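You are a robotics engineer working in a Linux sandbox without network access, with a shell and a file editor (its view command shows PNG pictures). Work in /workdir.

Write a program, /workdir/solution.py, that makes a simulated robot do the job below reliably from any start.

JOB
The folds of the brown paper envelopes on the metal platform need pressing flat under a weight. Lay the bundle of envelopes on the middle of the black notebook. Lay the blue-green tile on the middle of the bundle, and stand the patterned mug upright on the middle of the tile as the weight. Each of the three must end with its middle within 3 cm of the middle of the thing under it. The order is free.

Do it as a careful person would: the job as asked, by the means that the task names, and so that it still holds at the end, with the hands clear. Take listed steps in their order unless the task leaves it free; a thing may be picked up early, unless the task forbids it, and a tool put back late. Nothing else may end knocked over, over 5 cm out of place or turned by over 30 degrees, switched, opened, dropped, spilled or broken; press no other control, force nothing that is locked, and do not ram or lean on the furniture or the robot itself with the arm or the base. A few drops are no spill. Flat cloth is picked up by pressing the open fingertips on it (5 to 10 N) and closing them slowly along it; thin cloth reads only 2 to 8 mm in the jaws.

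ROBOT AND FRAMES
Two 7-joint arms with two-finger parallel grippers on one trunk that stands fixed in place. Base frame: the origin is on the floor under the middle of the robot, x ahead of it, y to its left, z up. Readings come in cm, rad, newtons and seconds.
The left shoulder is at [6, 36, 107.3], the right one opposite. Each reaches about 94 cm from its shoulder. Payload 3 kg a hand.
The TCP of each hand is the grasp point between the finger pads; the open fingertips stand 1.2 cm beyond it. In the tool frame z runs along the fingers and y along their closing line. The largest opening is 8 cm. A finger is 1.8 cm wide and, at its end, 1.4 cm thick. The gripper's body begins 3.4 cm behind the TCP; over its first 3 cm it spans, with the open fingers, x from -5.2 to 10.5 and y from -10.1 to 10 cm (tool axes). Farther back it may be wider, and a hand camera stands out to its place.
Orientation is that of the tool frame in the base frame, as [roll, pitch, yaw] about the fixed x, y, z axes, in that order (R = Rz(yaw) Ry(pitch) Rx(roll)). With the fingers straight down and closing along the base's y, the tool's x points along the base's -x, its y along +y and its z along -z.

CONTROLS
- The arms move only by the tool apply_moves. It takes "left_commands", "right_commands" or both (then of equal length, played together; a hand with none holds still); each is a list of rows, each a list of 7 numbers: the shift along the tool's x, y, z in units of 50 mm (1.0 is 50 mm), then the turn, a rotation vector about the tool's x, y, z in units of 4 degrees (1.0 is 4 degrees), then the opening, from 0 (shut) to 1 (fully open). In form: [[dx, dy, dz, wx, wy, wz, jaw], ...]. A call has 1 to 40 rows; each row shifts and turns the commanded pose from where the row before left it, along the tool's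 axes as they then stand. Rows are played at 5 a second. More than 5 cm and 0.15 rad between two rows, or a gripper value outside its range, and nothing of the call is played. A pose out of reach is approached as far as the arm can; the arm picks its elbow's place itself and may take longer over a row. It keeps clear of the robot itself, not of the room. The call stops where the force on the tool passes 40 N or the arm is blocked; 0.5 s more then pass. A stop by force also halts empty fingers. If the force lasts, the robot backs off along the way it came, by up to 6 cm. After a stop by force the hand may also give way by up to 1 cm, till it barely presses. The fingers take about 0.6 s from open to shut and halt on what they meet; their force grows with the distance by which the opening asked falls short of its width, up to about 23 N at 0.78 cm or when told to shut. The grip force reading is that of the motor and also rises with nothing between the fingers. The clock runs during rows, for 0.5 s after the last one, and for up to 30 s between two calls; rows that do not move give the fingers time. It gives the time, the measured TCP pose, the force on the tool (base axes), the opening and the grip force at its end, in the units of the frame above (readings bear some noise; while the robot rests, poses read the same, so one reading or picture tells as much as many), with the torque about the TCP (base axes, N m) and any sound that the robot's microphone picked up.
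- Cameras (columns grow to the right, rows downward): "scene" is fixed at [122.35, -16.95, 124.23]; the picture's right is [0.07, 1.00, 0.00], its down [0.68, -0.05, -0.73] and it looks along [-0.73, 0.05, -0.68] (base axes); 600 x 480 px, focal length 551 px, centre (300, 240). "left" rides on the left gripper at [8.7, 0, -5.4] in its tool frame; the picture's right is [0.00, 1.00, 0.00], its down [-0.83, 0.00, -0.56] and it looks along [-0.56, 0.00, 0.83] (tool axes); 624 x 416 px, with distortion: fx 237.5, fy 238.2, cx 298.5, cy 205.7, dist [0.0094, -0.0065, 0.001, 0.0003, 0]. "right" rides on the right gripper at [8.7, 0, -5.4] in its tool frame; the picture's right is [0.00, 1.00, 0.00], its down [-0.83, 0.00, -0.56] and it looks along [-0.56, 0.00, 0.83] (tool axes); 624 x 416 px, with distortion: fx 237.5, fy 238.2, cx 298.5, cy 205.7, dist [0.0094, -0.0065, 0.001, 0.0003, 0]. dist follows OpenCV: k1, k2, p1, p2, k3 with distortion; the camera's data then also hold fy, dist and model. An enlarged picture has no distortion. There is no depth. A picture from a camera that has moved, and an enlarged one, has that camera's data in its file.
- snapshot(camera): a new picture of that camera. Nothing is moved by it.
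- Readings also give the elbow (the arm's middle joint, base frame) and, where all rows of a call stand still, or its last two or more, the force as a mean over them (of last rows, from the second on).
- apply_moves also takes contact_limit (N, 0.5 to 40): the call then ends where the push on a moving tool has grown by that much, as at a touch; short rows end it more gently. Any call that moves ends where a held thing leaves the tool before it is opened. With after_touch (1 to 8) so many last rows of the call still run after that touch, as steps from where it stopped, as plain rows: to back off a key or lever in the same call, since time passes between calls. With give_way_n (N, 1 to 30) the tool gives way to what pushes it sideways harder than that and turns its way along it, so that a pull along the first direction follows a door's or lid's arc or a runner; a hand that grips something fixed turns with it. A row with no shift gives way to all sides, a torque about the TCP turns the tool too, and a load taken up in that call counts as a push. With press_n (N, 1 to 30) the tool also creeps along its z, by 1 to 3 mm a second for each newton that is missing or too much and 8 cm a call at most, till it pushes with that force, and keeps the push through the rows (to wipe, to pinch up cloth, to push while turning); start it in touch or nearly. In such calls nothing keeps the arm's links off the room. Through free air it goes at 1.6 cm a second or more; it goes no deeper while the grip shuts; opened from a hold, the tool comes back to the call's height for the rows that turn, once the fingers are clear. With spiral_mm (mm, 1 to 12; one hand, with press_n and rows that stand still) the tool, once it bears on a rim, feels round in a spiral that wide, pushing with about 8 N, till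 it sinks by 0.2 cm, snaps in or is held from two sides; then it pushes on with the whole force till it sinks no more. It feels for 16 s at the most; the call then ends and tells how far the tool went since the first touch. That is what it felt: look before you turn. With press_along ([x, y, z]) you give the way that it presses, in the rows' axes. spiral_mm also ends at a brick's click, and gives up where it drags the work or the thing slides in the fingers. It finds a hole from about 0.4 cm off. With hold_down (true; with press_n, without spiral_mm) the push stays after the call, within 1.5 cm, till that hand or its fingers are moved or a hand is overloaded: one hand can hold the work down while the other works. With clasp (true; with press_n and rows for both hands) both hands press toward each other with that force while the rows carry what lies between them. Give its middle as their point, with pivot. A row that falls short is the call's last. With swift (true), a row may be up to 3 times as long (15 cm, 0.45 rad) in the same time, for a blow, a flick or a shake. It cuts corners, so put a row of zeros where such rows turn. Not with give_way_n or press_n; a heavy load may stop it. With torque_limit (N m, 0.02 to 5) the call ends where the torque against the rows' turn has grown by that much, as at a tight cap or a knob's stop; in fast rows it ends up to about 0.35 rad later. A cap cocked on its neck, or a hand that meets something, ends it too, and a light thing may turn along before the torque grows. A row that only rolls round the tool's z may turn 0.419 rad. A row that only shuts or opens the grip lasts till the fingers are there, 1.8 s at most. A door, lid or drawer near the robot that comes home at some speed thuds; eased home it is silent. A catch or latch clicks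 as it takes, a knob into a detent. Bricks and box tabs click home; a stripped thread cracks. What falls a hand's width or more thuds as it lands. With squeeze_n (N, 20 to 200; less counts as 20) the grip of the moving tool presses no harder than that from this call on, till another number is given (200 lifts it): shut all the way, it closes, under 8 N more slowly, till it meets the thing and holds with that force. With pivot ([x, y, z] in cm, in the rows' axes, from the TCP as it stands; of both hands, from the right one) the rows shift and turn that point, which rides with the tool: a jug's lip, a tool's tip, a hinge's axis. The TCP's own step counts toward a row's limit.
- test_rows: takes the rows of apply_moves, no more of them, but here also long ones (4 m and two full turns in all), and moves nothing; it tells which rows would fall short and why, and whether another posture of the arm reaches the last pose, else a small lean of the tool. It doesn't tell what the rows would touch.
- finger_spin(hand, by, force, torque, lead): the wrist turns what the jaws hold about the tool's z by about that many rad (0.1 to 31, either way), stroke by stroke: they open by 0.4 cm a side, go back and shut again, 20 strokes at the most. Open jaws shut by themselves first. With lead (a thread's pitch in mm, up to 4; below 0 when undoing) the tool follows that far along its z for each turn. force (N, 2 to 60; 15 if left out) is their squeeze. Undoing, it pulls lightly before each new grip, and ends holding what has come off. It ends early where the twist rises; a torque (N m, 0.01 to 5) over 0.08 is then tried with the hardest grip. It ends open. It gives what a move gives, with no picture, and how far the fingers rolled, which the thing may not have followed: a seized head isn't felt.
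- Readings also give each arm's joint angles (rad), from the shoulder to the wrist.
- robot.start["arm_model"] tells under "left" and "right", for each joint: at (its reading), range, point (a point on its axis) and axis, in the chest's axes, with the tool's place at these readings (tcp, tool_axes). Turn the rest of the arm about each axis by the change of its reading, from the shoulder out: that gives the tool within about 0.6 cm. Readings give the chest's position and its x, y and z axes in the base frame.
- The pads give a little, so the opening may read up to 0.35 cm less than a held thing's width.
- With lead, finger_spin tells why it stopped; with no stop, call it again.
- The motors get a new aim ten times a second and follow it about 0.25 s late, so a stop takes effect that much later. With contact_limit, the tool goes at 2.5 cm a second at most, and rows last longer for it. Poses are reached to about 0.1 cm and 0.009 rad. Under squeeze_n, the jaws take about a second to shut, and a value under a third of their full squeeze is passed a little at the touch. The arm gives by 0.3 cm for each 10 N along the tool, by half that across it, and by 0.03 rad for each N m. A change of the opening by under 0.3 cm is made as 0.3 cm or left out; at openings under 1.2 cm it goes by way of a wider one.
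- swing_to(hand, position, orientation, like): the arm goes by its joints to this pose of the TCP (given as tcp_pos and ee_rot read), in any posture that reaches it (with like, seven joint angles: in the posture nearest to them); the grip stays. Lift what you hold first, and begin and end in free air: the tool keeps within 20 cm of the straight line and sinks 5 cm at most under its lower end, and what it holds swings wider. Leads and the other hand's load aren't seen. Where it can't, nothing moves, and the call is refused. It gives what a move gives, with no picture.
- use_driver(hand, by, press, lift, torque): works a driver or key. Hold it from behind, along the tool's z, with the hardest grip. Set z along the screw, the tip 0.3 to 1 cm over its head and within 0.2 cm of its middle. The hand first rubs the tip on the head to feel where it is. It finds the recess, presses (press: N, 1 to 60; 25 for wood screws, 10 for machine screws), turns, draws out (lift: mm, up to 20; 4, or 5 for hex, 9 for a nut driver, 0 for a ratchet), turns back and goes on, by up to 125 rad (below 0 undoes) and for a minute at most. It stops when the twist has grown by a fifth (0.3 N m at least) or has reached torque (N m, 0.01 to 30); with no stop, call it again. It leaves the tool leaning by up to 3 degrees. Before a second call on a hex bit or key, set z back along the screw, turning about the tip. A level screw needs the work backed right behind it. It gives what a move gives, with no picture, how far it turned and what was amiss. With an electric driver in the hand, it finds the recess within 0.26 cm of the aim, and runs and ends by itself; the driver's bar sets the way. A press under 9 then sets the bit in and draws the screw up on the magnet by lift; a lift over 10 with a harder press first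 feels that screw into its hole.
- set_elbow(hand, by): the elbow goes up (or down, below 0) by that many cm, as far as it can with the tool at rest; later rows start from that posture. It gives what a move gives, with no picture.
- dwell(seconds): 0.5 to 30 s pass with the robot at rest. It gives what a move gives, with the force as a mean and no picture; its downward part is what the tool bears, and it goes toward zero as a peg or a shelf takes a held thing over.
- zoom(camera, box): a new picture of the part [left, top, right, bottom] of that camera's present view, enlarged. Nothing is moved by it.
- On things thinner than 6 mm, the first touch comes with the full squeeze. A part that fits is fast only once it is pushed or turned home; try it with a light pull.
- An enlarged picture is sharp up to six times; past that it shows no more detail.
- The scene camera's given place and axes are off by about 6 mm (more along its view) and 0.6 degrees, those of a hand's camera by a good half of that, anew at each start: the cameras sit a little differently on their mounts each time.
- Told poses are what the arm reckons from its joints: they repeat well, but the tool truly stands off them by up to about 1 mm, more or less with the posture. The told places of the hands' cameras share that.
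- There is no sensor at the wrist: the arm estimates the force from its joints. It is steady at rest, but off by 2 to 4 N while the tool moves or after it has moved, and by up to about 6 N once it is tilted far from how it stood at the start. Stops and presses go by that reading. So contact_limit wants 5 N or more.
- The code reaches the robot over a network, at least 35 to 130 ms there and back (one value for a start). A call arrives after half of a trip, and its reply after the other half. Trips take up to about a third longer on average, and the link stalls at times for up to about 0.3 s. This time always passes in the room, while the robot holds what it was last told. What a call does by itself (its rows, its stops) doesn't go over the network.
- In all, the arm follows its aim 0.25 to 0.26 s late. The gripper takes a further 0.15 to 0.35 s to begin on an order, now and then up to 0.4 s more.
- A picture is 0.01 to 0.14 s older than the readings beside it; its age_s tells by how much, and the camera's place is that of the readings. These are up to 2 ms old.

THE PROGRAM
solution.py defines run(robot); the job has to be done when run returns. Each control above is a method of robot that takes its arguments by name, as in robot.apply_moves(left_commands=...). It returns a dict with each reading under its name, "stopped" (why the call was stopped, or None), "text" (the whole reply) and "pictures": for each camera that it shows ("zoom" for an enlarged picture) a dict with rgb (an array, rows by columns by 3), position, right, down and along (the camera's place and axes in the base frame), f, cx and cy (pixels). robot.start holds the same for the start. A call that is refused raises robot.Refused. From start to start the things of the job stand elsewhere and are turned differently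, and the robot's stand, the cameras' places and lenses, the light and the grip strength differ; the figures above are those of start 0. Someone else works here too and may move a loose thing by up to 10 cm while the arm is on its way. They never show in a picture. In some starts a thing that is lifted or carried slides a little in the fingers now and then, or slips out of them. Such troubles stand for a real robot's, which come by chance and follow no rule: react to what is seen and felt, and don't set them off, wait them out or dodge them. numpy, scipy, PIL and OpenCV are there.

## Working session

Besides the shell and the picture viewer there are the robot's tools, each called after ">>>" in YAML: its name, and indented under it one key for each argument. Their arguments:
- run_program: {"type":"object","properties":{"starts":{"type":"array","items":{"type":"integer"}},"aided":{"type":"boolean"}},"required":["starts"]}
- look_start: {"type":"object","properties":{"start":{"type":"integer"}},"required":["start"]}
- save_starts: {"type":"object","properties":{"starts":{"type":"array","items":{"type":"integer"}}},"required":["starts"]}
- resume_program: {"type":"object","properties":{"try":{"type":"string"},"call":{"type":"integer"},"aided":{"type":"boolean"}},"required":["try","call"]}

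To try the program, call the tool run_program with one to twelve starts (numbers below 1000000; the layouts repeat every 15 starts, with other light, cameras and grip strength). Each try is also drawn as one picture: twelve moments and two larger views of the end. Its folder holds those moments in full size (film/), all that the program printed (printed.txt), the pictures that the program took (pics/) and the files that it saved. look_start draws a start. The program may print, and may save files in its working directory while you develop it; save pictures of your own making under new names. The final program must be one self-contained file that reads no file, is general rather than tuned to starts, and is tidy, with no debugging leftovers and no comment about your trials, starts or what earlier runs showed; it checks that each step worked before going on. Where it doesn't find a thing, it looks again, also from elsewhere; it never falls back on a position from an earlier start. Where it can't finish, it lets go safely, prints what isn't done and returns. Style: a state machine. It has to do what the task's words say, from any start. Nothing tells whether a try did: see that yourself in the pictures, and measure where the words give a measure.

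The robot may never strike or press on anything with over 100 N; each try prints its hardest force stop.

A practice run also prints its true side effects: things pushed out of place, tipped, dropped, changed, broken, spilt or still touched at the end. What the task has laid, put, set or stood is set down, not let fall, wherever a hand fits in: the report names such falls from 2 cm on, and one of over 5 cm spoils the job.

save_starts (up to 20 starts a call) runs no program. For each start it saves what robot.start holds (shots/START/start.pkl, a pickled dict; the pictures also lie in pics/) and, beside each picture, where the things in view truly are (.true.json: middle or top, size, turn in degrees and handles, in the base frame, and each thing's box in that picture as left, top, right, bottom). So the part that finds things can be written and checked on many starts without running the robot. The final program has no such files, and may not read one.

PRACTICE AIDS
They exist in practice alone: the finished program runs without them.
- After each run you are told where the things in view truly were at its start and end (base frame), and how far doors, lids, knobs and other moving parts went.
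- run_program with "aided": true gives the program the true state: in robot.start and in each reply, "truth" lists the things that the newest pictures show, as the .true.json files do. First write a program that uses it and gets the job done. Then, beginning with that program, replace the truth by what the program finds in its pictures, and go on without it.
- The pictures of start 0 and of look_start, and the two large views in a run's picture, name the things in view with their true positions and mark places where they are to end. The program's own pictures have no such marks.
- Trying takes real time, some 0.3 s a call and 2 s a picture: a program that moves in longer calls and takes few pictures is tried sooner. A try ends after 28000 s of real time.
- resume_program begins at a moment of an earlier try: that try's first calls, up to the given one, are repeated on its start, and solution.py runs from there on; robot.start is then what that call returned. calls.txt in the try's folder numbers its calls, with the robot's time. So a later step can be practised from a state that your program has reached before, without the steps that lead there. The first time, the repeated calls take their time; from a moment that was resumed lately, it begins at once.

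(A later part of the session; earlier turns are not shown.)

View /workdir/v.png

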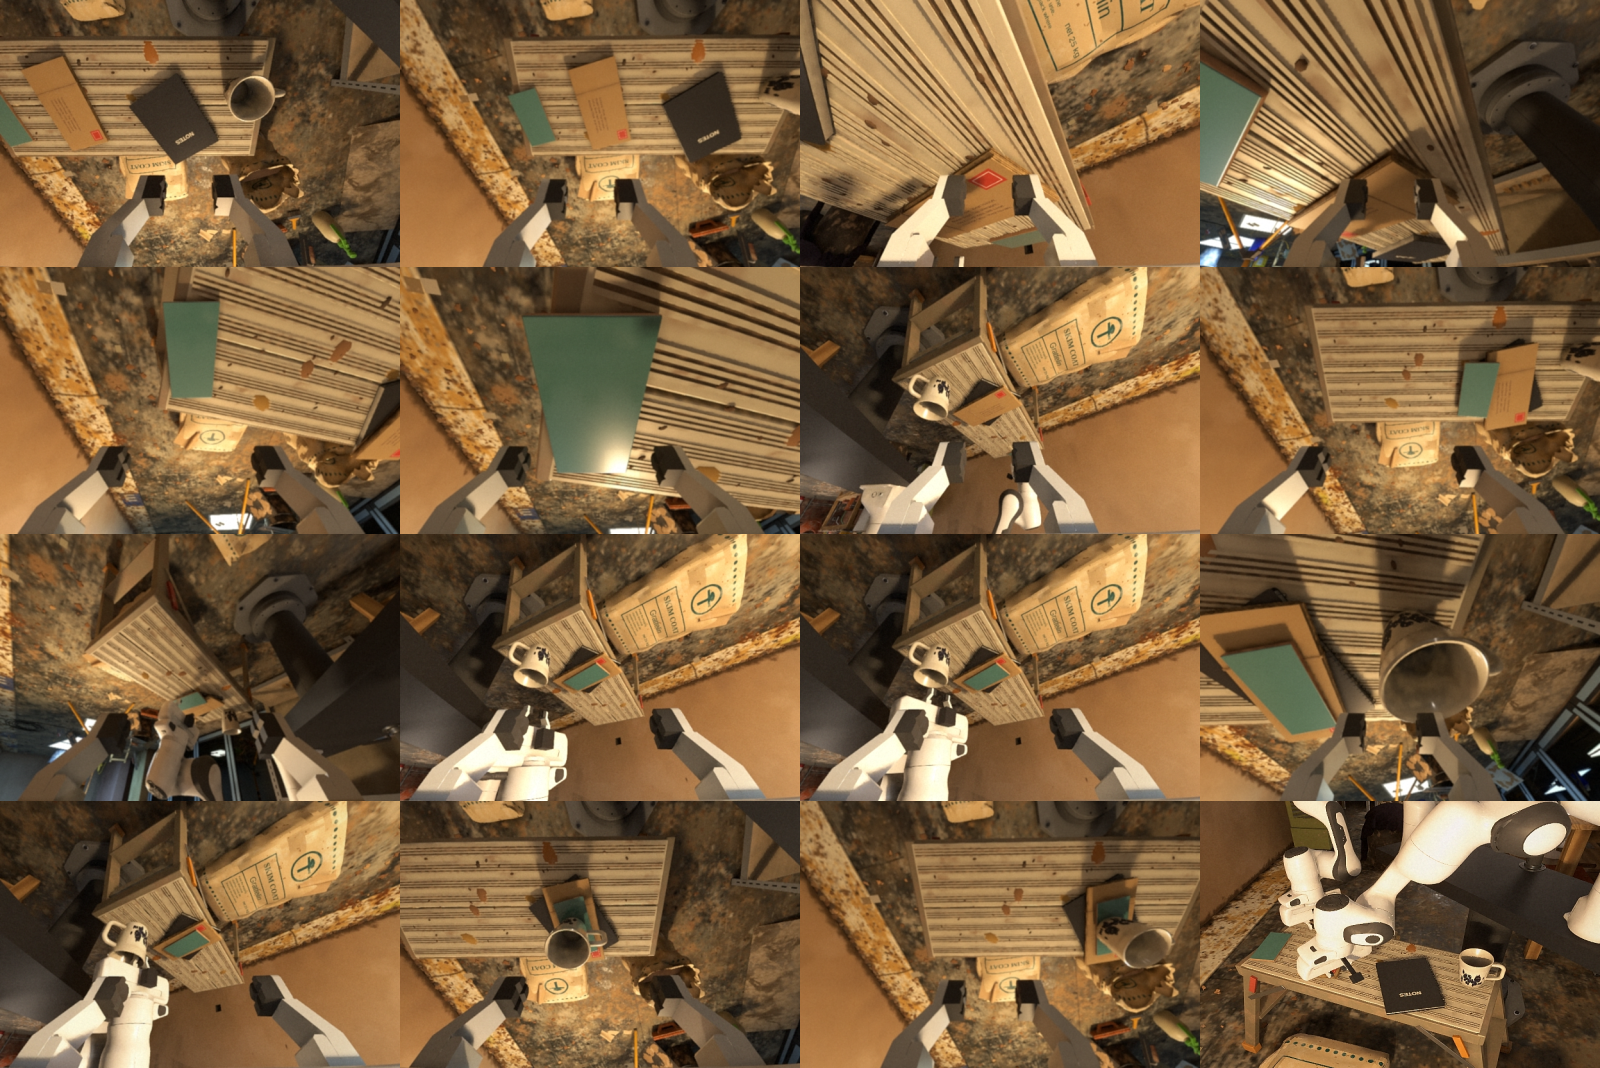

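```bash
cd /workdir && ls dev && cat dev/build_aided.sh && cat dev/a_geom.py && cat dev/b_aided.py
```

```text
a_geom.py
b_aided.py
build_aided.sh
c_arms.py
d_plan.py
ds.py
e1.py
e2.py
e3.py
e4.py
e5.py
e6.py
e7.py
e8.py
e_job.py
lib0.py
vz.py
z_debug.py
cd /workdir; cat dev/a_geom.py dev/b_aided.py dev/c_arms.py dev/d_plan.py dev/e_job.py dev/z_debug.py > solution.py; python3 -c "import solution"
"""Stack the envelope bundle, the tile and the mug on the notebook.

The bundle is wider than the jaws, so both hands carry it by two opposite
corners. The tile is gripped across its width and the mug by its rim. Every
step is chosen from what the cameras show, so a step that failed is redone.

Lengths are in cm and angles in rad. A pose is a 4 x 4 matrix in the base
frame. A thing's own frame lies in the middle of its underside, with x along
its length (for the mug: toward its handle).
"""
import itertools
from dataclasses import dataclass, field

import cv2
import numpy as np
from scipy import ndimage, optimize
from scipy.spatial.transform import Rotation

NOTEBOOK, BUNDLE, TILE, MUG, PLATFORM = "notebook", "bundle", "tile", "mug", "platform"
STACK = (NOTEBOOK, BUNDLE, TILE, MUG)
SIZE = {NOTEBOOK: (21.0, 15.5, 1.3), BUNDLE: (22.4, 11.4, 1.4), TILE: (15.0, 7.5, 0.8),
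        MUG: (8.6, 8.6, 10.5), PLATFORM: (71.0, 30.0, 0.0)}
MUG_RADIUS, MUG_FOOT_RADIUS, HANDLE_REACH, HANDLE_WIDTH = 4.3, 3.3, 8.2, 1.4

HANDS = ("left", "right")
SIDE = {"left": 1, "right": -1}
SHOULDER = {hand: np.array([6.0, 36.0 * SIDE[hand], 107.3]) for hand in HANDS}
ARM_SPAN, WRIST_BACK, WRIST_OFFSET = 71.9, 20.7, 8.8
JAW_MAX, TIP, FINGER_HALF_WIDTH = 8.0, 1.2, 0.9
UP = np.array([0.0, 0.0, 1.0])


# ---------------------------------------------------------------- geometry

def wrap(angle, period=2 * np.pi):
    return (angle + period / 2) % period - period / 2


def pose(position=(0, 0, 0), roll=0.0, pitch=0.0, yaw=0.0):
    matrix = np.eye(4)
    matrix[:3, :3] = Rotation.from_euler("xyz", [roll, pitch, yaw]).as_matrix()
    matrix[:3, 3] = position
    return matrix


def tool_down(position, heading, lean=0.0, roll=0.0):
    """Fingers down, the camera toward `heading`, the wrist leaning that way by `lean`."""
    return pose(position, np.pi + roll, lean, heading)


def shifted(matrix, shift):
    moved = matrix.copy()
    moved[:3, 3] += shift
    return moved


def yaw_of(matrix):
    return np.arctan2(matrix[1, 0], matrix[0, 0])


def carry_points(matrix, points):
    return np.asarray(points, float) @ matrix[:3, :3].T + matrix[:3, 3]


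def local_points(matrix, points):
    return (np.asarray(points, float) - matrix[:3, 3]) @ matrix[:3, :3]


def turn_between(start, end):
    """The turn from one pose to another, as a rotation vector in the first one's axes."""
    return Rotation.from_matrix(start[:3, :3].T @ end[:3, :3]).as_rotvec()


def blend(start, end, share):
    matrix = shifted(start, share * (end[:3, 3] - start[:3, 3]))
    matrix[:3, :3] = start[:3, :3] @ Rotation.from_rotvec(share * turn_between(start, end)).as_matrix()
    return matrix


def apart(first, second):
    """Level distance between two poses."""
    return float(np.hypot(*(first[:2, 3] - second[:2, 3])))


def lattice(xs, ys, zs):
    return np.array(list(itertools.product(xs, ys, zs)), float)


def circle(radius, z, count=24):
    angles = np.arange(count) * 2 * np.pi / count
    return np.stack([radius * np.cos(angles), radius * np.sin(angles), np.full(count, z)], 1)


def corners(name, z=0.0, inset=0.0):
    """Corners of a flat thing in its own frame, counter-clockwise."""
    half = np.array(SIZE[name][:2]) / 2 - inset
    return np.array([[sx * half[0], sy * half[1], z] for sx, sy in ((1, 1), (-1, 1), (-1, -1), (1, -1))])


def footprint(name, inset=0.0):
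    return circle(MUG_FOOT_RADIUS - inset, 0.0, 12) if name == MUG else corners(name, 0.0, inset)


def handle_points():
    return lattice(np.linspace(MUG_RADIUS, HANDLE_REACH, 4), (-HANDLE_WIDTH / 2, HANDLE_WIDTH / 2), (2.5, 9.5))


def body_points(name):
    """Points along the lower outline of a thing, in its own frame."""
    if name == MUG:
        return np.vstack([circle(MUG_FOOT_RADIUS + 0.3, 0.0), circle(MUG_RADIUS, 3.0), handle_points()])
    ends = corners(name)
    return np.vstack([np.linspace(a, b, 12, endpoint=False) for a, b in zip(ends, np.roll(ends, -1, 0))])


def box_distance(points, half_length, half_width):
    """Signed level distance from a rectangle round the origin."""
    dx, dy = np.abs(points[..., 0]) - half_length, np.abs(points[..., 1]) - half_width
    return np.hypot(np.maximum(dx, 0), np.maximum(dy, 0)) + np.minimum(np.maximum(dx, dy), 0)


def clearance(points, things):
    """Least level distance from the things, of those points that are low enough to meet them."""
    least = np.inf
    for name, place in things.items():
        length, width, height = SIZE[name]
        own = local_points(place, points)
        own = own[own[:, 2] < (height + 1.0 if name == MUG else height - 0.05)]
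        if not len(own):
            continue
        if name == MUG:
            handle = box_distance(own - [HANDLE_REACH / 2, 0, 0], HANDLE_REACH / 2, HANDLE_WIDTH)
            distance = np.minimum(np.hypot(own[:, 0], own[:, 1]) - MUG_RADIUS, handle) - 0.5
        else:
            distance = box_distance(own, length / 2, width / 2)
        least = min(least, float(distance.min()))
    return least


def overlap(name, place, under, under_place):
    """The level polygon in which one thing lies over another; empty if it does not."""
    upper = carry_points(place, footprint(name, 0.5))[:, :2].astype(np.float32)
    lower = carry_points(under_place, footprint(under))[:, :2].astype(np.float32)
    area, polygon = cv2.intersectConvexConvex(upper, lower)
    return polygon.reshape(-1, 2).astype(float) if area > 0 else np.zeros((0, 2))


def at_rest(name, x, y, yaw, things, platform_z):
    """The pose in which a thing rests at (x, y, yaw) on the platform and the things below it."""
    level = pose((x, y, platform_z), yaw=yaw)
    props = [carry_points(level, footprint(name))]
    for under in STACK[:STACK.index(name)]:
        if under in things:
            spots = overlap(name, level, under, things[under])
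            normal, top = things[under][:3, 2], carry_points(things[under], [0, 0, SIZE[under][2]])
            props.append(np.column_stack([spots, top[2] - (spots - top[:2]) @ normal[:2] / normal[2]]))
    props = local_points(level, np.vstack(props))
    if props[:, 2].max() < 0.1:
        return level
    planes = np.column_stack([np.ones(len(props)), props[:, :2]])
    lowest = optimize.linprog([1, 0, 0], A_ub=-planes, b_ub=-props[:, 2], bounds=(None, None))
    height, slope_x, slope_y = lowest.x
    return level @ pose((0, 0, height), roll=np.arctan(slope_y), pitch=-np.arctan(slope_x))


def finger_points(opening, side):
    """Points on one finger in the tool frame; it thickens toward the gripper's body."""
    return np.array([[x, side * (opening / 2 + share * (1.4 + 0.35 * (TIP - z))), z]
                     for x in (-FINGER_HALF_WIDTH, 0, FINGER_HALF_WIDTH)
                     for share in (0, 0.5, 1) for z in (TIP, 0.6, 0.0, -1.0, -2.2, -3.4)])


GRIPPER_BODY = lattice(np.linspace(-3.2, 3.2, 5), np.linspace(-10.2, 10.2, 13), (-3.4, -7.0, -10.0))
GRIPPER_CAMERA = lattice(np.linspace(-5.3, 10.7, 10), (-2.2, 0, 2.2), (-3.4, -7.5))


def hand_points(opening):
    return np.vstack([finger_points(opening, 1), finger_points(opening, -1), GRIPPER_BODY, GRIPPER_CAMERA])


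def easy_heading(hand, position):
    """The tool's heading at which the last wrist joint is in the middle of its range."""
    out = position - SHOULDER[hand]
    return np.arctan2(out[1], out[0]) + np.pi - SIDE[hand] * np.pi / 4


def reach_margin(hand, tool):
    """About how many cm a tool pose lies inside the arm's range."""
    to_shoulder = SHOULDER[hand] - (tool[:3, 3] - WRIST_BACK * tool[:3, 2])
    along = to_shoulder @ tool[:3, 2]
    across = np.linalg.norm(to_shoulder - along * tool[:3, 2])
    stretch = ARM_SPAN - np.hypot(across - WRIST_OFFSET, along)
    twist = np.radians(145) - abs(wrap(yaw_of(tool) - easy_heading(hand, tool[:3, 3])))
    crowding = np.hypot(*to_shoulder[:2]) - 22.0
    return min(stretch, 10 * twist, crowding)


TRUE_NAME = {NOTEBOOK: 'notebook', BUNDLE: 'bundle of envelopes', TILE: 'glazed tile', MUG: 'patterned mug', PLATFORM: 'hop-up platform'}
class Eyes:
    def __init__(self, arms):
        self.arms=arms; self.things={}; self.platform=None; self.truth={}
    def shoot(self):
        pics={}
        for cam in ('left','right','scene'):
            r=self.arms.robot.snapshot(camera=cam); pics[cam]=r['pictures'][cam]
            tr=r['truth']
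            for t in (tr['things'] if isinstance(tr,dict) else tr): self.truth[t['name']]=t
        return pics
    def find_platform(self):
        pics=self.shoot()
        t=self.truth.get('hop-up platform',dict(centre=(55,-1.4),yaw=-60))
        self.platform=pose((*t['centre'][:2],56.8),yaw=np.radians(t['yaw']))
        record(self,pics,'platform',())
        return True
    def look(self,names,close=None):
        pics=self.shoot()
        t=self.truth.get('hop-up platform')
        if t: self.platform=pose((*t['centre'][:2],56.8),yaw=np.radians(t['yaw']))
        for n in names:
            t=self.truth[TRUE_NAME[n]]; x,y=t['centre'][:2]; yaw=np.radians(t['yaw'])+(np.pi/2 if n==NOTEBOOK else 0)
            if n==MUG: x-=1.95*np.cos(yaw); y-=1.95*np.sin(yaw)
            elif n in self.things: yaw=yaw_of(self.things[n])+wrap(yaw-yaw_of(self.things[n]),np.pi)
            self.things[n]=at_rest(n,x,y,yaw,self.things,56.8)
        record(self,pics,names,close)
        return set(names)
```

```bash
cd /workdir && cat dev/c_arms.py dev/d_plan.py
```

```text
# ---------------------------------------------------------------- arms

ROW_SHIFT, ROW_TURN, MAX_ROWS = 5.0, np.radians(4), 40
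FAST, CAREFUL, CREEP = 3.0, 0.5, 0.15  # cm a row
TOUCH_FORCE = 7.0


class Arms:
    """Moves the hands to poses and keeps the newest readings."""

    def __init__(self, robot):
        self.robot = robot
        self.readings = robot.start
        self.opening = {hand: min(self.width(hand), JAW_MAX) for hand in HANDS}

    def tool(self, hand):
        return pose(self.readings[hand + "_tcp_pos"], *self.readings[hand + "_ee_rot"])

    def width(self, hand):
        return self.readings[hand + "_gripper_width"]

    def force(self, hand):
        return np.array(self.readings[hand + "_ft_force"])

    def picture(self, camera):
        return self.robot.snapshot(camera=camera)["pictures"][camera]

    def follow(self, paths, **options):
        """Play each hand's list of poses, from the first on. True if nothing stopped it."""
        rows = {hand: [[*(local_points(a, b[:3, 3]) / ROW_SHIFT).tolist(),
                        *(turn_between(a, b) / ROW_TURN).tolist(), self.opening[hand] / JAW_MAX]
                       for a, b in zip(path, path[1:])] for hand, path in paths.items()}
        for first in range(0, max(map(len, rows.values())), MAX_ROWS):
            commands = {hand + "_commands": rows[hand][first:first + MAX_ROWS] for hand in rows}
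            self.readings = self.robot.apply_moves(**commands, **options)
            if self.readings["stopped"]:
                return False
        return True

    def go(self, targets, step=FAST, **options):
        """Move hands straight to poses, turning the way their wrists allow. True if they got there."""
        def coordinates(hand, tool):
            roll, pitch, yaw = Rotation.from_matrix(tool[:3, :3]).as_euler("xyz")
            easy = easy_heading(hand, tool[:3, 3])
            return np.array([*tool[:3, 3], roll % (2 * np.pi), pitch, easy + wrap(yaw - easy)])

        ends = {hand: (coordinates(hand, self.tool(hand)), coordinates(hand, target))
                for hand, target in targets.items()}
        count = max(int(max(np.linalg.norm((b - a)[:3]) / step, np.abs(b - a)[3:].sum() / 0.13)) + 1
                    for a, b in ends.values())
        paths = {hand: [pose(c[:3], *c[3:]) for c in np.linspace(a, b, count + 1)]
                 for hand, (a, b) in ends.items()}
        return self.follow(paths, **options) and self.shortfall(targets) < 0.7

    def shortfall(self, targets):
        return max(np.linalg.norm(self.tool(hand)[:3, 3] - target[:3, 3])
                   + 5 * max(np.linalg.norm(turn_between(self.tool(hand), target)) - 0.03, 0)
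                   for hand, target in targets.items())

    def shift(self, hands, shift, step=FAST, **options):
        return self.go({hand: shifted(self.tool(hand), shift) for hand in hands}, step, **options)

    def hold_still(self, hands, rows, **options):
        return self.follow({hand: [self.tool(hand)] * (rows + 1) for hand in hands}, **options)

    def set_jaws(self, hands, opening):
        self.opening.update({hand: opening for hand in hands})
        self.hold_still(hands, 5)

    def lower(self, targets, beyond=0.0):
        """Creep down to the targets, and at most `beyond` them, until a touch.

        A touch well above them counts only if it repeats. Returns the hands' height over the targets.
        """
        def height():
            return min(self.tool(hand)[2, 3] - target[2, 3] for hand, target in targets.items())

        for _ in range(3):
            before = height()
            self.go({hand: shifted(target, -beyond * UP) for hand, target in targets.items()},
                    CREEP, contact_limit=TOUCH_FORCE)
            if not self.readings["stopped"] or height() < 0.35 or height() > before - 0.15:
                break
        return height()

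    def pivot(self):
        """The point between the hands, as apply_moves takes it."""
        return (local_points(self.tool("right"), self.tool("left")[:3, 3]) / 2).tolist()

    def squeeze(self):
        """The force with which the hands press toward each other."""
        line = self.tool("left")[:3, 3] - self.tool("right")[:3, 3]
        return (self.force("left") - self.force("right")) @ line / np.linalg.norm(line) / 2

    def span(self):
        return np.linalg.norm(self.tool("left")[:3, 3] - self.tool("right")[:3, 3])

    def move_load(self, hands, start, end, step, **options):
        """Take what the hands hold from one of its poses to another. True if nothing stopped it."""
        count = int(max(np.linalg.norm(end[:3, 3] - start[:3, 3]) / step,
                        np.linalg.norm(turn_between(start, end)) / (0.06 * step))) + 1
        middle = np.mean([self.tool(hand)[:3, 3] for hand in hands], 0)
        paths = {}
        for hand in hands:
            tool = self.tool(hand)
            grip = np.linalg.inv(start) @ shifted(tool, middle - tool[:3, 3])
            paths[hand] = [blend(start, end, share) @ grip for share in np.linspace(0, 1, count + 1)]
        if len(hands) == 2:
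            options["pivot"] = self.pivot()
        return self.follow(paths, **options)


# ---------------------------------------------------------------- planning

CORNER_OPENING, CORNER_GAP = 3.0, 0.7
MUG_OPENING, MUG_GRIP_DEPTH, MUG_LEAN = 3.2, 2.3, np.radians(6.5)
TIP_CLEARANCE = 0.12
CARRY_CLEARANCE = {BUNDLE: 0.9, TILE: 0.9, MUG: 1.0}
LEAST_ROOM, LEAST_REACH = 0.25, 1.5


@dataclass
class Grip:
    """How a thing is held: tool poses in the thing's frame, when holding and when open round it."""
    holding: dict
    around: dict
    opening: float
    cost: float


@dataclass
class Plan:
    """One thing to be carried, or slid along the platform, from its place to a goal."""
    name: str
    grip: Grip
    start: np.ndarray
    goal: np.ndarray
    carry_z: float = 0.0
    score: float = 0.0
    hands: tuple = field(init=False)

    def __post_init__(self):
        self.hands = tuple(self.grip.holding)

    def raised(self, place):
        return pose((*place[:2, 3], self.carry_z), yaw=yaw_of(place))


def tips_at(point, heading, lean, tool_x=0.0):
    """Tool pose with the fingertips' line at `tool_x` over a point and their lowest edge at its height."""
    tool = tool_down((0, 0, 0), heading, lean)
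    tool[:3, 3] = point - tool[:3, :3] @ [tool_x, 0, TIP]
    tool[2, 3] = point[2] + TIP * np.cos(lean) + FINGER_HALF_WIDTH * abs(np.sin(lean))
    return tool


def bundle_grips():
    """Each hand straddles one of two opposite corners, so that the pads bear on the sides."""
    for corner, lean in itertools.product(corners(BUNDLE, TIP_CLEARANCE), np.radians([8, 16])):
        holding, around = {}, {}
        for hand in HANDS:
            apex = corner * [SIDE[hand], SIDE[hand], 1]
            outward = np.sign(apex) * [1, 1, 0] / np.sqrt(2)
            heading = np.arctan2(outward[1], outward[0])
            holding[hand] = tips_at(apex - outward * CORNER_OPENING / 2, heading, lean, -FINGER_HALF_WIDTH)
            around[hand] = shifted(holding[hand], outward * CORNER_GAP * np.sqrt(2))
        yield Grip(holding, around, CORNER_OPENING, 2 * lean)


def tile_grips():
    for hand, offset, heading, lean in itertools.product(HANDS, (0, -2, 2), (0, np.pi), np.radians([0, 10, 20, -10])):
        tool = {hand: tips_at(np.array([offset, 0, TIP_CLEARANCE]), heading, lean)}
        yield Grip(tool, tool, JAW_MAX, 0.4 * abs(offset) + 2 * abs(lean) + 0.5 * (lean < 0))


def mug_grips():
    """One finger inside the rim and one outside; the lean makes the mug hang upright."""
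    for hand, bearing, way in itertools.product(HANDS, np.radians(np.arange(70, 291, 22)), (1, -1)):
        wall = pose(yaw=bearing) @ pose((MUG_RADIUS - 0.3, 0, SIZE[MUG][2]), pitch=MUG_LEAN)
        tool = {hand: wall @ tool_down((0, 0, -MUG_GRIP_DEPTH), way * np.pi / 2)}
        yield Grip(tool, tool, MUG_OPENING, 0.3 * abs(bearing - np.pi))


def sliding_grips(name):
    """Fingertips on top of a flat thing, to either side of its middle."""
    for hand, heading, lean in itertools.product(HANDS, np.arange(4) * np.pi / 2, np.radians([0, 15])):
        tool = {hand: tips_at(np.array([0, 0, SIZE[name][2]]), heading, lean)}
        yield Grip(tool, tool, SIZE[name][1] / 2, 2 * lean)


GRIPS = {BUNDLE: list(bundle_grips()), TILE: list(tile_grips()), MUG: list(mug_grips())}


class Planner:
    """Chooses grips and goals that the arms reach and that keep clear of the other things."""

    def __init__(self, platform, things, name):
        self.platform, self.name, self.place = platform, name, things[name]
        self.others = {other: place for other, place in things.items() if other != name}
        self.body = body_points(name)

    def resting(self, x, y, yaw):
        return at_rest(self.name, x, y, yaw, self.others, self.platform[2, 3])

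    def ease(self, grip, places):
        """How well the hands fit round the thing at these places; -inf if they do not."""
        points = hand_points(grip.opening)
        room = reach = np.inf
        for place in places:
            tools = {hand: place @ tool for hand, tool in grip.around.items()}
            if len(tools) == 2 and tools["left"][1, 3] - tools["right"][1, 3] < 9:
                return -np.inf
            for hand, tool in tools.items():
                reach = min(reach, reach_margin(hand, tool))
                room = min(room, clearance(carry_points(tool, points), self.others))
            if room < LEAST_ROOM or reach < LEAST_REACH:
                return -np.inf
        return 1.5 * min(room, 2.0) + 0.5 * min(reach, 5.0) + 0.03 * min(reach, 20.0) - grip.cost

    def best_ease(self, place):
        return max(self.ease(grip, [place]) for grip in GRIPS[self.name])

    def goals_on(self, base):
        """Poses on the middle of the thing below, each with the cost of lying that way."""
        x, y = base[:2, 3]
        for turn in np.radians(np.arange(-180, 180, 10)):
            yaw = yaw_of(base) + turn
            if self.name == MUG:
                # Both the cup's axis and the middle of cup and handle end near the tile's middle.
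                yield self.resting(x - 0.8 * np.cos(yaw), y - 0.8 * np.sin(yaw), yaw), 0.3 * abs(np.sin(turn))
            else:
                yield self.resting(x, y, yaw), (1.5 * abs(np.sin(turn)) if self.name == TILE else 0.0)

    def goals_aside(self):
        """Free poses on the bare platform, the roomiest first."""
        spots = []
        for spot, turn in itertools.product(lattice(np.arange(-28, 29, 4), (-6, -3, 0, 3, 6), [0]), (0, 0.6, -0.6)):
            goal = pose(carry_points(self.platform, spot), yaw=yaw_of(self.place) + turn)
            room = min(clearance(carry_points(goal, self.body), self.others), clearance(goal[None, :3, 3], self.others))
            if room > 1.0:
                spots.append((goal, 0.03 * apart(goal, self.place) - 0.5 * min(room, 4.0)))
        return sorted(spots, key=lambda spot: spot[1])[:25]

    def carry(self, goals, grips=None):
        """The best way to carry the thing to one of the goals, or None."""
        grips = [grip for grip in grips or GRIPS[self.name] if self.ease(grip, [self.place]) > -np.inf]
        flats = [carry_points(place, corners(other, SIZE[other][2]))[:, 2].max()
                 for other, place in self.others.items() if other != MUG]
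        carry_z = max(self.place[2, 3], *flats) + CARRY_CLEARANCE[self.name]
        best = None
        for goal, cost in goals:
            turn = abs(wrap(yaw_of(goal) - yaw_of(self.place)))
            if turn > np.radians(100):
                continue
            ends = [pose((*place[:2, 3], carry_z), yaw=yaw_of(place)) for place in (self.place, goal)]
            way = [blend(*ends, share) for share in np.linspace(0, 1, 7)]
            room = min(clearance(carry_points(place, self.body), self.others) for place in way[1:])
            if room < LEAST_ROOM:
                continue
            for grip in grips:
                score = self.ease(grip, [goal, self.place, *way[1:]]) + min(room, 2.0) - cost - 0.4 * turn
                if score > (best.score if best else -np.inf):
                    best = Plan(self.name, grip, self.place, goal, carry_z, score)
        return best

    def slide(self):
        """The best short slide along the platform after which the thing can be gripped, or None."""
        def room_at(place):
            level = pose((*place[:2, 3], self.platform[2, 3]), yaw=yaw_of(place))
            return clearance(carry_points(level, self.body), self.others)

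        options = []
        for length, direction, turn in itertools.product((2, 3.5, 5, 7, 10, 14), np.radians(np.arange(0, 360, 30)),
                                                         np.radians([0, 15, -15])):
            x, y = self.place[:2, 3] + length * np.array([np.cos(direction), np.sin(direction)])
            goal = pose((x, y, self.platform[2, 3]), yaw=yaw_of(self.place) + turn)
            spot = local_points(self.platform, goal[:3, 3])
            if box_distance(spot, *np.array(SIZE[PLATFORM][:2]) / 2) > -6.0 or room_at(goal) < 0.5:
                continue
            way = [room_at(blend(self.place, goal, share)) for share in (0.15, 0.3, 0.5, 0.75)]
            if min(way) >= min(room_at(self.place), 0.5) - 0.05:
                options.append((self.best_ease(goal) - 0.2 * length - 2 * abs(turn) - 0.05 * abs(spot[1]), goal))
        for score, goal in sorted(options, key=lambda option: -option[0])[:10]:
            way = [blend(self.place, goal, share) for share in (0, 0.5, 1)]
            ease, grip = max(((self.ease(grip, way), grip) for grip in sliding_grips(self.name)), key=lambda e: e[0])
            if score + ease > -np.inf:
                return Plan(self.name, grip, self.place, goal)
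        return None
```

```bash
cd /workdir && cat dev/e_job.py dev/z_debug.py dev/ds.py dev/vz.py
```

```text
# ---------------------------------------------------------------- the job

GOOD_OFFSET, FAIR_OFFSET, ALLOWED_OFFSET = 1.6, 2.5, 3.0
TRAVEL_HEIGHT, HOVER_HEIGHT = 19.0, 3.5
CLASP_FORCE, SLIDE_FORCE = 11.0, 8.0
MAX_TRIES, MAX_STATES = 8, 200


class Job:
    """The state machine. Each state is a method that returns the next one, or None at the end."""

    def __init__(self, robot):
        self.arms = Arms(robot)
        self.eyes = Eyes(self.arms)
        self.plan = None
        self.load = None  # the pose of the thing in the hands, while there is one
        self.span = 0.0
        self.tries = dict.fromkeys(STACK, 0)
        self.trouble = "too many steps were needed"

    def run(self):
        state = self.find_platform
        for _ in range(MAX_STATES):
            try:
                state = state()
            except self.arms.robot.Refused as refusal:
                print("A move was refused:", refusal)
                state = self.set_down if self.load is not None and state != self.set_down else self.withdraw
            if state is None:
                return
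        self.give_up()

    # ---- states

    def find_platform(self):
        """Look at the space ahead of the robot, from further places if need be."""
        for ahead, aside in ((50, 22), (42, 30), (58, 18)):
            self.arms.go({hand: tool_down((ahead, aside * SIDE[hand], 96), np.pi, -0.2) for hand in HANDS})
            if self.eyes.find_platform():
                return self.survey
        return self.fail("the platform was not found")

    def survey(self):
        """Find all four things from above the platform, from further places if need be."""
        for spread, back, height in ((17, 10, 36), (21, 4, 32), (15, 16, 31), (25, 10, 39)):
            self.arms.go({hand: self.viewpoint(hand, spread, back, height) for hand in HANDS})
            missing = set(STACK) - self.eyes.look(STACK)
            if not missing:
                return self.choose
        return self.fail("not found: " + ", ".join(sorted(missing)))

    def choose(self):
        """Plan the next step for the lowest thing that is not yet where it belongs."""
        things = self.eyes.things
        name = next((name for name in STACK[1:] if not self.in_place(name)), None)
        if name is None:
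            return self.finish
        covers = self.lying_on(name) or [other for other in self.lying_on(self.below(name)) if other == MUG != name]
        self.tries[name] += 1
        if self.tries[name] > MAX_TRIES:
            return self.fail(f"the {name} could not be put in place")
        planner = Planner(self.eyes.platform, things, covers[-1] if covers else name)
        goals = planner.goals_aside() if covers else planner.goals_on(things[self.below(name)])
        self.plan = planner.carry(goals)
        if not self.plan and planner.name != MUG and planner.best_ease(planner.place) == -np.inf:
            self.plan = planner.slide()
        if not self.plan and planner.name != MUG:
            planner = Planner(self.eyes.platform, things, MUG)
            self.plan = planner.carry(planner.goals_aside())
        return self.approach if self.plan else self.fail(f"there is no room to move the {name}")

    def approach(self):
        """Hover over the grip and look again from close by, until the thing stays where it was seen."""
        plan, arms = self.plan, self.arms
        idle = [hand for hand in HANDS if hand not in plan.hands]
        if idle:
            arms.go({hand: self.lookout(hand) for hand in idle})
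        arms.opening.update(dict.fromkeys(plan.hands, plan.grip.opening))
        if not arms.go({hand: self.at_travel_height(tool) for hand, tool in self.open_poses().items()}):
            return self.withdraw
        for height in (HOVER_HEIGHT + 4, HOVER_HEIGHT, HOVER_HEIGHT):
            if not self.confirm(plan.hands):
                return self.withdraw
            depth = MUG_GRIP_DEPTH if plan.name == MUG else 0.0
            if not arms.go(self.open_poses(height + depth), 1.5):
                return self.withdraw
        if not self.confirm(plan.hands):
            return self.withdraw
        return self.grip if plan.carry_z else self.slide

    def grip(self):
        """Come down round the thing and take hold of it."""
        plan, arms = self.plan, self.arms
        free = TIP + MUG_GRIP_DEPTH if plan.name == MUG else SIZE[plan.name][2]
        arms.go(self.open_poses(free + 0.7), 1.0)
        arms.go(self.open_poses(free + 0.5), CAREFUL)
        if plan.name == MUG:
            if arms.lower(self.open_poses()) > 0.5:
                return self.withdraw
        else:
            rise = arms.lower(self.open_poses(), 0.4)
            if rise > 0.35:
                return self.withdraw
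            arms.go(self.open_poses(max(rise + 0.05, -0.1)), CAREFUL)
        if plan.name == BUNDLE:
            self.clasp()
        else:
            arms.set_jaws(plan.hands, SIZE[TILE][1] - 1.2 if plan.name == TILE else 0.0)
        if not self.holding():
            return self.release
        self.load = plan.start
        return self.carry

    def carry(self):
        """Lift the thing just clear of the others and take it over its goal in short legs."""
        plan = self.plan
        if not self.move_load(plan.raised(plan.start), CAREFUL):
            return self.set_down
        for _ in range(20):
            self.follow_goal()
            over_goal = plan.raised(plan.goal)
            way = max(apart(self.load, over_goal), 10 * np.linalg.norm(turn_between(self.load, over_goal)))
            if way < 0.3:
                break
            if not self.move_load(blend(self.load, over_goal, min(1.0, 9.0 / way)), 1.0):
                break
        return self.set_down

    def set_down(self):
        """Lower the thing until it bears on what is under it."""
        if self.holding():
            rest = at_rest(self.plan.name, *self.load[:2, 3], yaw_of(self.load), self.eyes.things, self.eyes.platform[2, 3])
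            drop = self.load[2, 3] - rest[2, 3]
            self.arms.lower({hand: shifted(self.arms.tool(hand), -drop * UP) for hand in self.plan.hands}, 1.5)
        return self.release

    def release(self):
        plan, arms = self.plan, self.arms
        self.load = None
        if plan.name == BUNDLE:
            arms.go({hand: shifted(arms.tool(hand) @ pose((1.2, 0, 0)), 0.3 * UP) for hand in HANDS}, 0.3)
        else:
            arms.set_jaws(plan.hands, plan.grip.opening)
        return self.withdraw

    def slide(self):
        """Draw a flat thing to a place with room for the fingers, with the fingertips on top of it."""
        plan, arms = self.plan, self.arms
        arms.go(self.open_poses(0.8), 1.0)
        if abs(arms.lower(self.open_poses(), 0.8)) < 0.6:
            arms.shift(plan.hands, -0.2 * UP, CREEP)
            arms.move_load(plan.hands, plan.start, plan.goal, 0.4, press_n=SLIDE_FORCE)
        return self.withdraw

    def withdraw(self):
        self.lift_hands()
        return self.survey

    def finish(self):
        print("Done; offsets in cm:", ", ".join(f"{name} {self.offset(name):.1f}" for name in STACK[1:]))

    def give_up(self):
        if self.load is not None:
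            self.set_down()
            self.release()
        self.lift_hands()
        undone = [name for name in STACK[1:] if not self.offset(name) < ALLOWED_OFFSET]
        print(f"Stopped: {self.trouble}. Not seen in place: {', '.join(undone) or 'nothing'}.")

    # ---- what the states share

    def fail(self, trouble):
        self.trouble = trouble
        return self.give_up

    @staticmethod
    def below(name):
        return STACK[STACK.index(name) - 1]

    def lying_on(self, name):
        things = self.eyes.things
        return [other for other in STACK[STACK.index(name) + 1:]
                if len(overlap(other, things[other], name, things[name]))]

    def offset(self, name):
        """How far a thing's middle is from that of the thing that belongs under it."""
        things, below = self.eyes.things, self.below(name)
        if name not in things or below not in things or things[name][2, 2] < np.cos(0.09):
            return np.inf
        middles = [things[name]]
        if name == MUG:
            middles.append(things[MUG] @ pose(((HANDLE_REACH - MUG_RADIUS) / 2, 0, 0)))
        return max(apart(middle, things[below]) for middle in middles)

    def in_place(self, name):
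        settled = name == MUG or self.lying_on(name) or self.tries[name] >= MAX_TRIES - 2
        return self.offset(name) < (FAIR_OFFSET if settled else GOOD_OFFSET)

    def viewpoint(self, hand, spread, back, height):
        """A pose from which a hand's camera looks down on its half of the platform."""
        platform = self.eyes.platform
        position = carry_points(platform, (-SIDE[hand] * spread, 8.0 - back, height - 3.0))
        return tool_down(position, yaw_of(platform) - np.pi / 2, -0.2)

    def lookout(self, hand):
        """A pose out of the other arm's way, with the camera turned to the platform."""
        position = np.array([48.0, 46.0 * SIDE[hand], self.eyes.platform[2, 3] + 32.0])
        away = position - self.eyes.platform[:3, 3]
        return tool_down(position, np.arctan2(away[1], away[0]), 0.25)

    def at_travel_height(self, tool):
        return shifted(tool, max(self.eyes.platform[2, 3] + TRAVEL_HEIGHT - tool[2, 3], 0.0) * UP)

    def lift_hands(self):
        if self.eyes.platform is None:
            return
        low = [hand for hand in HANDS if self.arms.tool(hand)[2, 3] < self.eyes.platform[2, 3] + TRAVEL_HEIGHT - 1]
        if low:
            self.arms.go({hand: self.arms.tool(hand) @ pose((0, 0, -1.5)) for hand in low}, CAREFUL)
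            self.arms.shift(low, 2.5 * UP, 0.8)
            self.arms.go({hand: self.at_travel_height(self.arms.tool(hand)) for hand in low})

    def open_poses(self, height=0.0):
        """The planned poses of the open hands round the thing, raised along its own z."""
        raised = self.plan.start @ pose((0, 0, height))
        return {hand: raised @ tool for hand, tool in self.plan.grip.around.items()}

    def confirm(self, hands):
        """Look again and aim at the thing anew. False if it is lost or something has been moved."""
        plan, before = self.plan, dict(self.eyes.things)
        seen = self.eyes.look(STACK, close=hands)
        if plan.name not in seen or any(apart(before[name], self.eyes.things[name]) > 1.8 for name in seen):
            return False
        plan.start = self.eyes.things[plan.name]
        return True

    def clasp(self):
        """Close the hands on the bundle's corners till they press on it."""
        arms, grip = self.arms, self.plan.grip
        closer = {hand: shifted(arms.tool(hand), 0.8 * self.plan.start[:3, :3]
                                @ (grip.holding[hand] - grip.around[hand])[:3, 3]) for hand in HANDS}
        arms.go(closer, 0.2, contact_limit=TOUCH_FORCE)
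        for _ in range(3):
            arms.hold_still(HANDS, 8, clasp=True, press_n=CLASP_FORCE, pivot=arms.pivot())
            if arms.squeeze() > 0.6 * CLASP_FORCE:
                break
        self.span = np.linalg.norm((grip.holding["left"] - grip.holding["right"])[:3, 3])

    def holding(self):
        arms, name = self.arms, self.plan.name
        if name == BUNDLE:
            return arms.squeeze() > 4.0 and abs(arms.span() - self.span) < 1.2
        width = arms.width(self.plan.hands[0])
        return abs(width - SIZE[TILE][1]) < 0.45 if name == TILE else 0.15 < width < 1.3

    def move_load(self, end, step):
        """One leg of a carry. True if it went through and the thing is still held."""
        hands, arms = self.plan.hands, self.arms
        options = dict(clasp=True, press_n=CLASP_FORCE) if len(hands) == 2 else {}
        went = arms.move_load(hands, self.load, end, step, **options)
        self.load = end
        return went and self.holding()

    def follow_goal(self):
        """Look at the thing that the load goes onto, and take the goal along if it was moved."""
        below = self.below(self.plan.name)
        before = self.eyes.things[below]
        if apart(before, self.plan.goal) < 1.5 and apart(self.load, before) > 8.0:
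            self.eyes.things[self.plan.name] = self.load
            self.eyes.look(STACK[:STACK.index(self.plan.name)], close=())
            self.plan.goal = shifted(self.plan.goal, (self.eyes.things[below] - before)[:3, 3])


def run(robot):
    Job(robot).run()


import pickle, time
np.set_printoptions(precision=2, suppress=True, linewidth=200)
LOG=[]
import builtins
def dprint(*a):
    with open('trace.txt','a') as f: builtins.print(*a,file=f)
def record(eyes,pics,names,close,before=None):
    r=eyes.arms.readings
    if STATE[0]=='carry' and hasattr(eyes,'truth'): dprint('        true',[(t['centre'],t['tilt']) for k,t in eyes.truth.items() if t['foot_top_z'][0]>58.5 or t['tilt']])
    LOG.append(dict(pics=pics,names=names,close=close,truth=dict(getattr(eyes,'truth',{})),things=dict(eyes.things),before=before,platform=eyes.platform,
        readings={k:v for k,v in r.items() if k not in('pictures','truth')},state=STATE[0]))
STATE=['']
def desc(T): return '(%.1f %.1f %.1f y%.0f t%.0f)'%(*T[:3,3],np.degrees(yaw_of(T)),np.degrees(np.arccos(min(1,abs(T[2,2])))))
def traced(name):
    f=getattr(Job,name)
    def g(self):
        STATE[0]=name; t0=time.process_time()
        n=f(self)
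        s='[%s] t=%.0f cpu=%.1f -> %s'%(name,self.arms.readings['t'],time.process_time()-t0,getattr(n,'__name__',None))
        if name=='survey': s+=' '+' '.join(k[0]+desc(v) for k,v in self.eyes.things.items())
        if name=='choose' and self.plan and n==self.approach:
            p=self.plan; s+=' %s %s %s goal%s score %.1f '%(p.name,p.hands,'carry' if p.carry_z else 'SLIDE',desc(p.goal),p.score)+' '.join(desc(p.start@t) for t in p.grip.holding.values())
        dprint(s)
        return n
    g.__name__=name
    setattr(Job,name,g)
for n in 'find_platform survey choose approach grip carry set_down release slide withdraw'.split(): traced(n)
_follow=Arms.follow
def follow(self,paths,**o):
    ok=_follow(self,paths,**o); r=self.readings
    extra=[l for l in r['text'].split('\n') if not l.startswith(('left_','right_','left joints','right joints','chest','t:','stop'))]
    if STATE[0] in('grip','carry','set_down','slide') or not ok or extra:
        dprint('     ',' | '.join('%s %s F%s w%.2f'%(h[0],r[h+'_tcp_pos'],r[h+'_ft_force'],r[h+'_gripper_width']) for h in paths),('sq %.1f span %.2f'%(self.squeeze(),self.span()) if len(paths)==2 else ''),(r['stopped'] or '')[:110].replace('the force on the tool changed by as much as was asked','TOUCH').split('; the comm')[0],'NOTE '+str(extra) if extra else '')
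    return ok
Arms.follow=follow
_go=Arms.go
def go(self,t,*a,**o):
    ok=_go(self,t,*a,**o)
    if not ok and not self.readings['stopped']: dprint('      SHORT',self.shortfall(t),{h:(desc(x),desc(self.tool(h)),self.readings[h+'_joint angles']) for h,x in t.items()})
    return ok
Arms.go=go
def run(robot):
    try: Job(robot).run()
    finally: pickle.dump(LOG,open('log.pkl','wb'))
import pickle,glob,sys,numpy as np
sys.path.insert(0,'/workdir/dev')
def runs(): return sorted(glob.glob('/workdir/runs/01[123]_start*'),key=lambda p:int(p.split('start')[1]))
def load(r): return pickle.load(open(r+'/log.pkl','rb'))
import numpy as np, cv2, pickle, json
def project(pic,P):
    d=P-pic['position']; z=d@pic['along']; zz=np.maximum(z,1e-3)
    x=d@pic['right']/zz; y=d@pic['down']/zz
    if 'dist' in pic:
        k1,k2,p1,p2,k3=pic['dist']; r=np.minimum(x*x+y*y,4); g=1+r*(k1+r*(k2+r*k3))
        x,y=x*g+2*p1*x*y+p2*(r+2*x*x), y*g+p1*(r+2*y*y)+2*p2*x*y
    return pic['cx']+pic['f']*x, pic['cy']+pic.get('fy',pic['f'])*y
def truth(s):
    th={}
    for c in ['scene','left','right']:
        for t in json.load(open(f'/workdir/shots/{s}/pics/000_{c}.true.json'))['things']: th[t['name']]=t
    return th
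def start(s): return pickle.load(open(f'/workdir/shots/{s}/start.pkl','rb'))
def ortho(pic,c,a,L,W,z,res):
    u=np.array([np.cos(a),np.sin(a),0]); n=np.array([-u[1],u[0],0])
    i,j=np.meshgrid(np.arange(-L/2,L/2,res),np.arange(W/2,-W/2,-res))
    P=np.array([c[0],c[1],z])+i[...,None]*u+j[...,None]*n
    x,y=project(pic,P)
    return cv2.remap(pic['rgb'],x.astype('f4'),y.astype('f4'),cv2.INTER_LINEAR)
```

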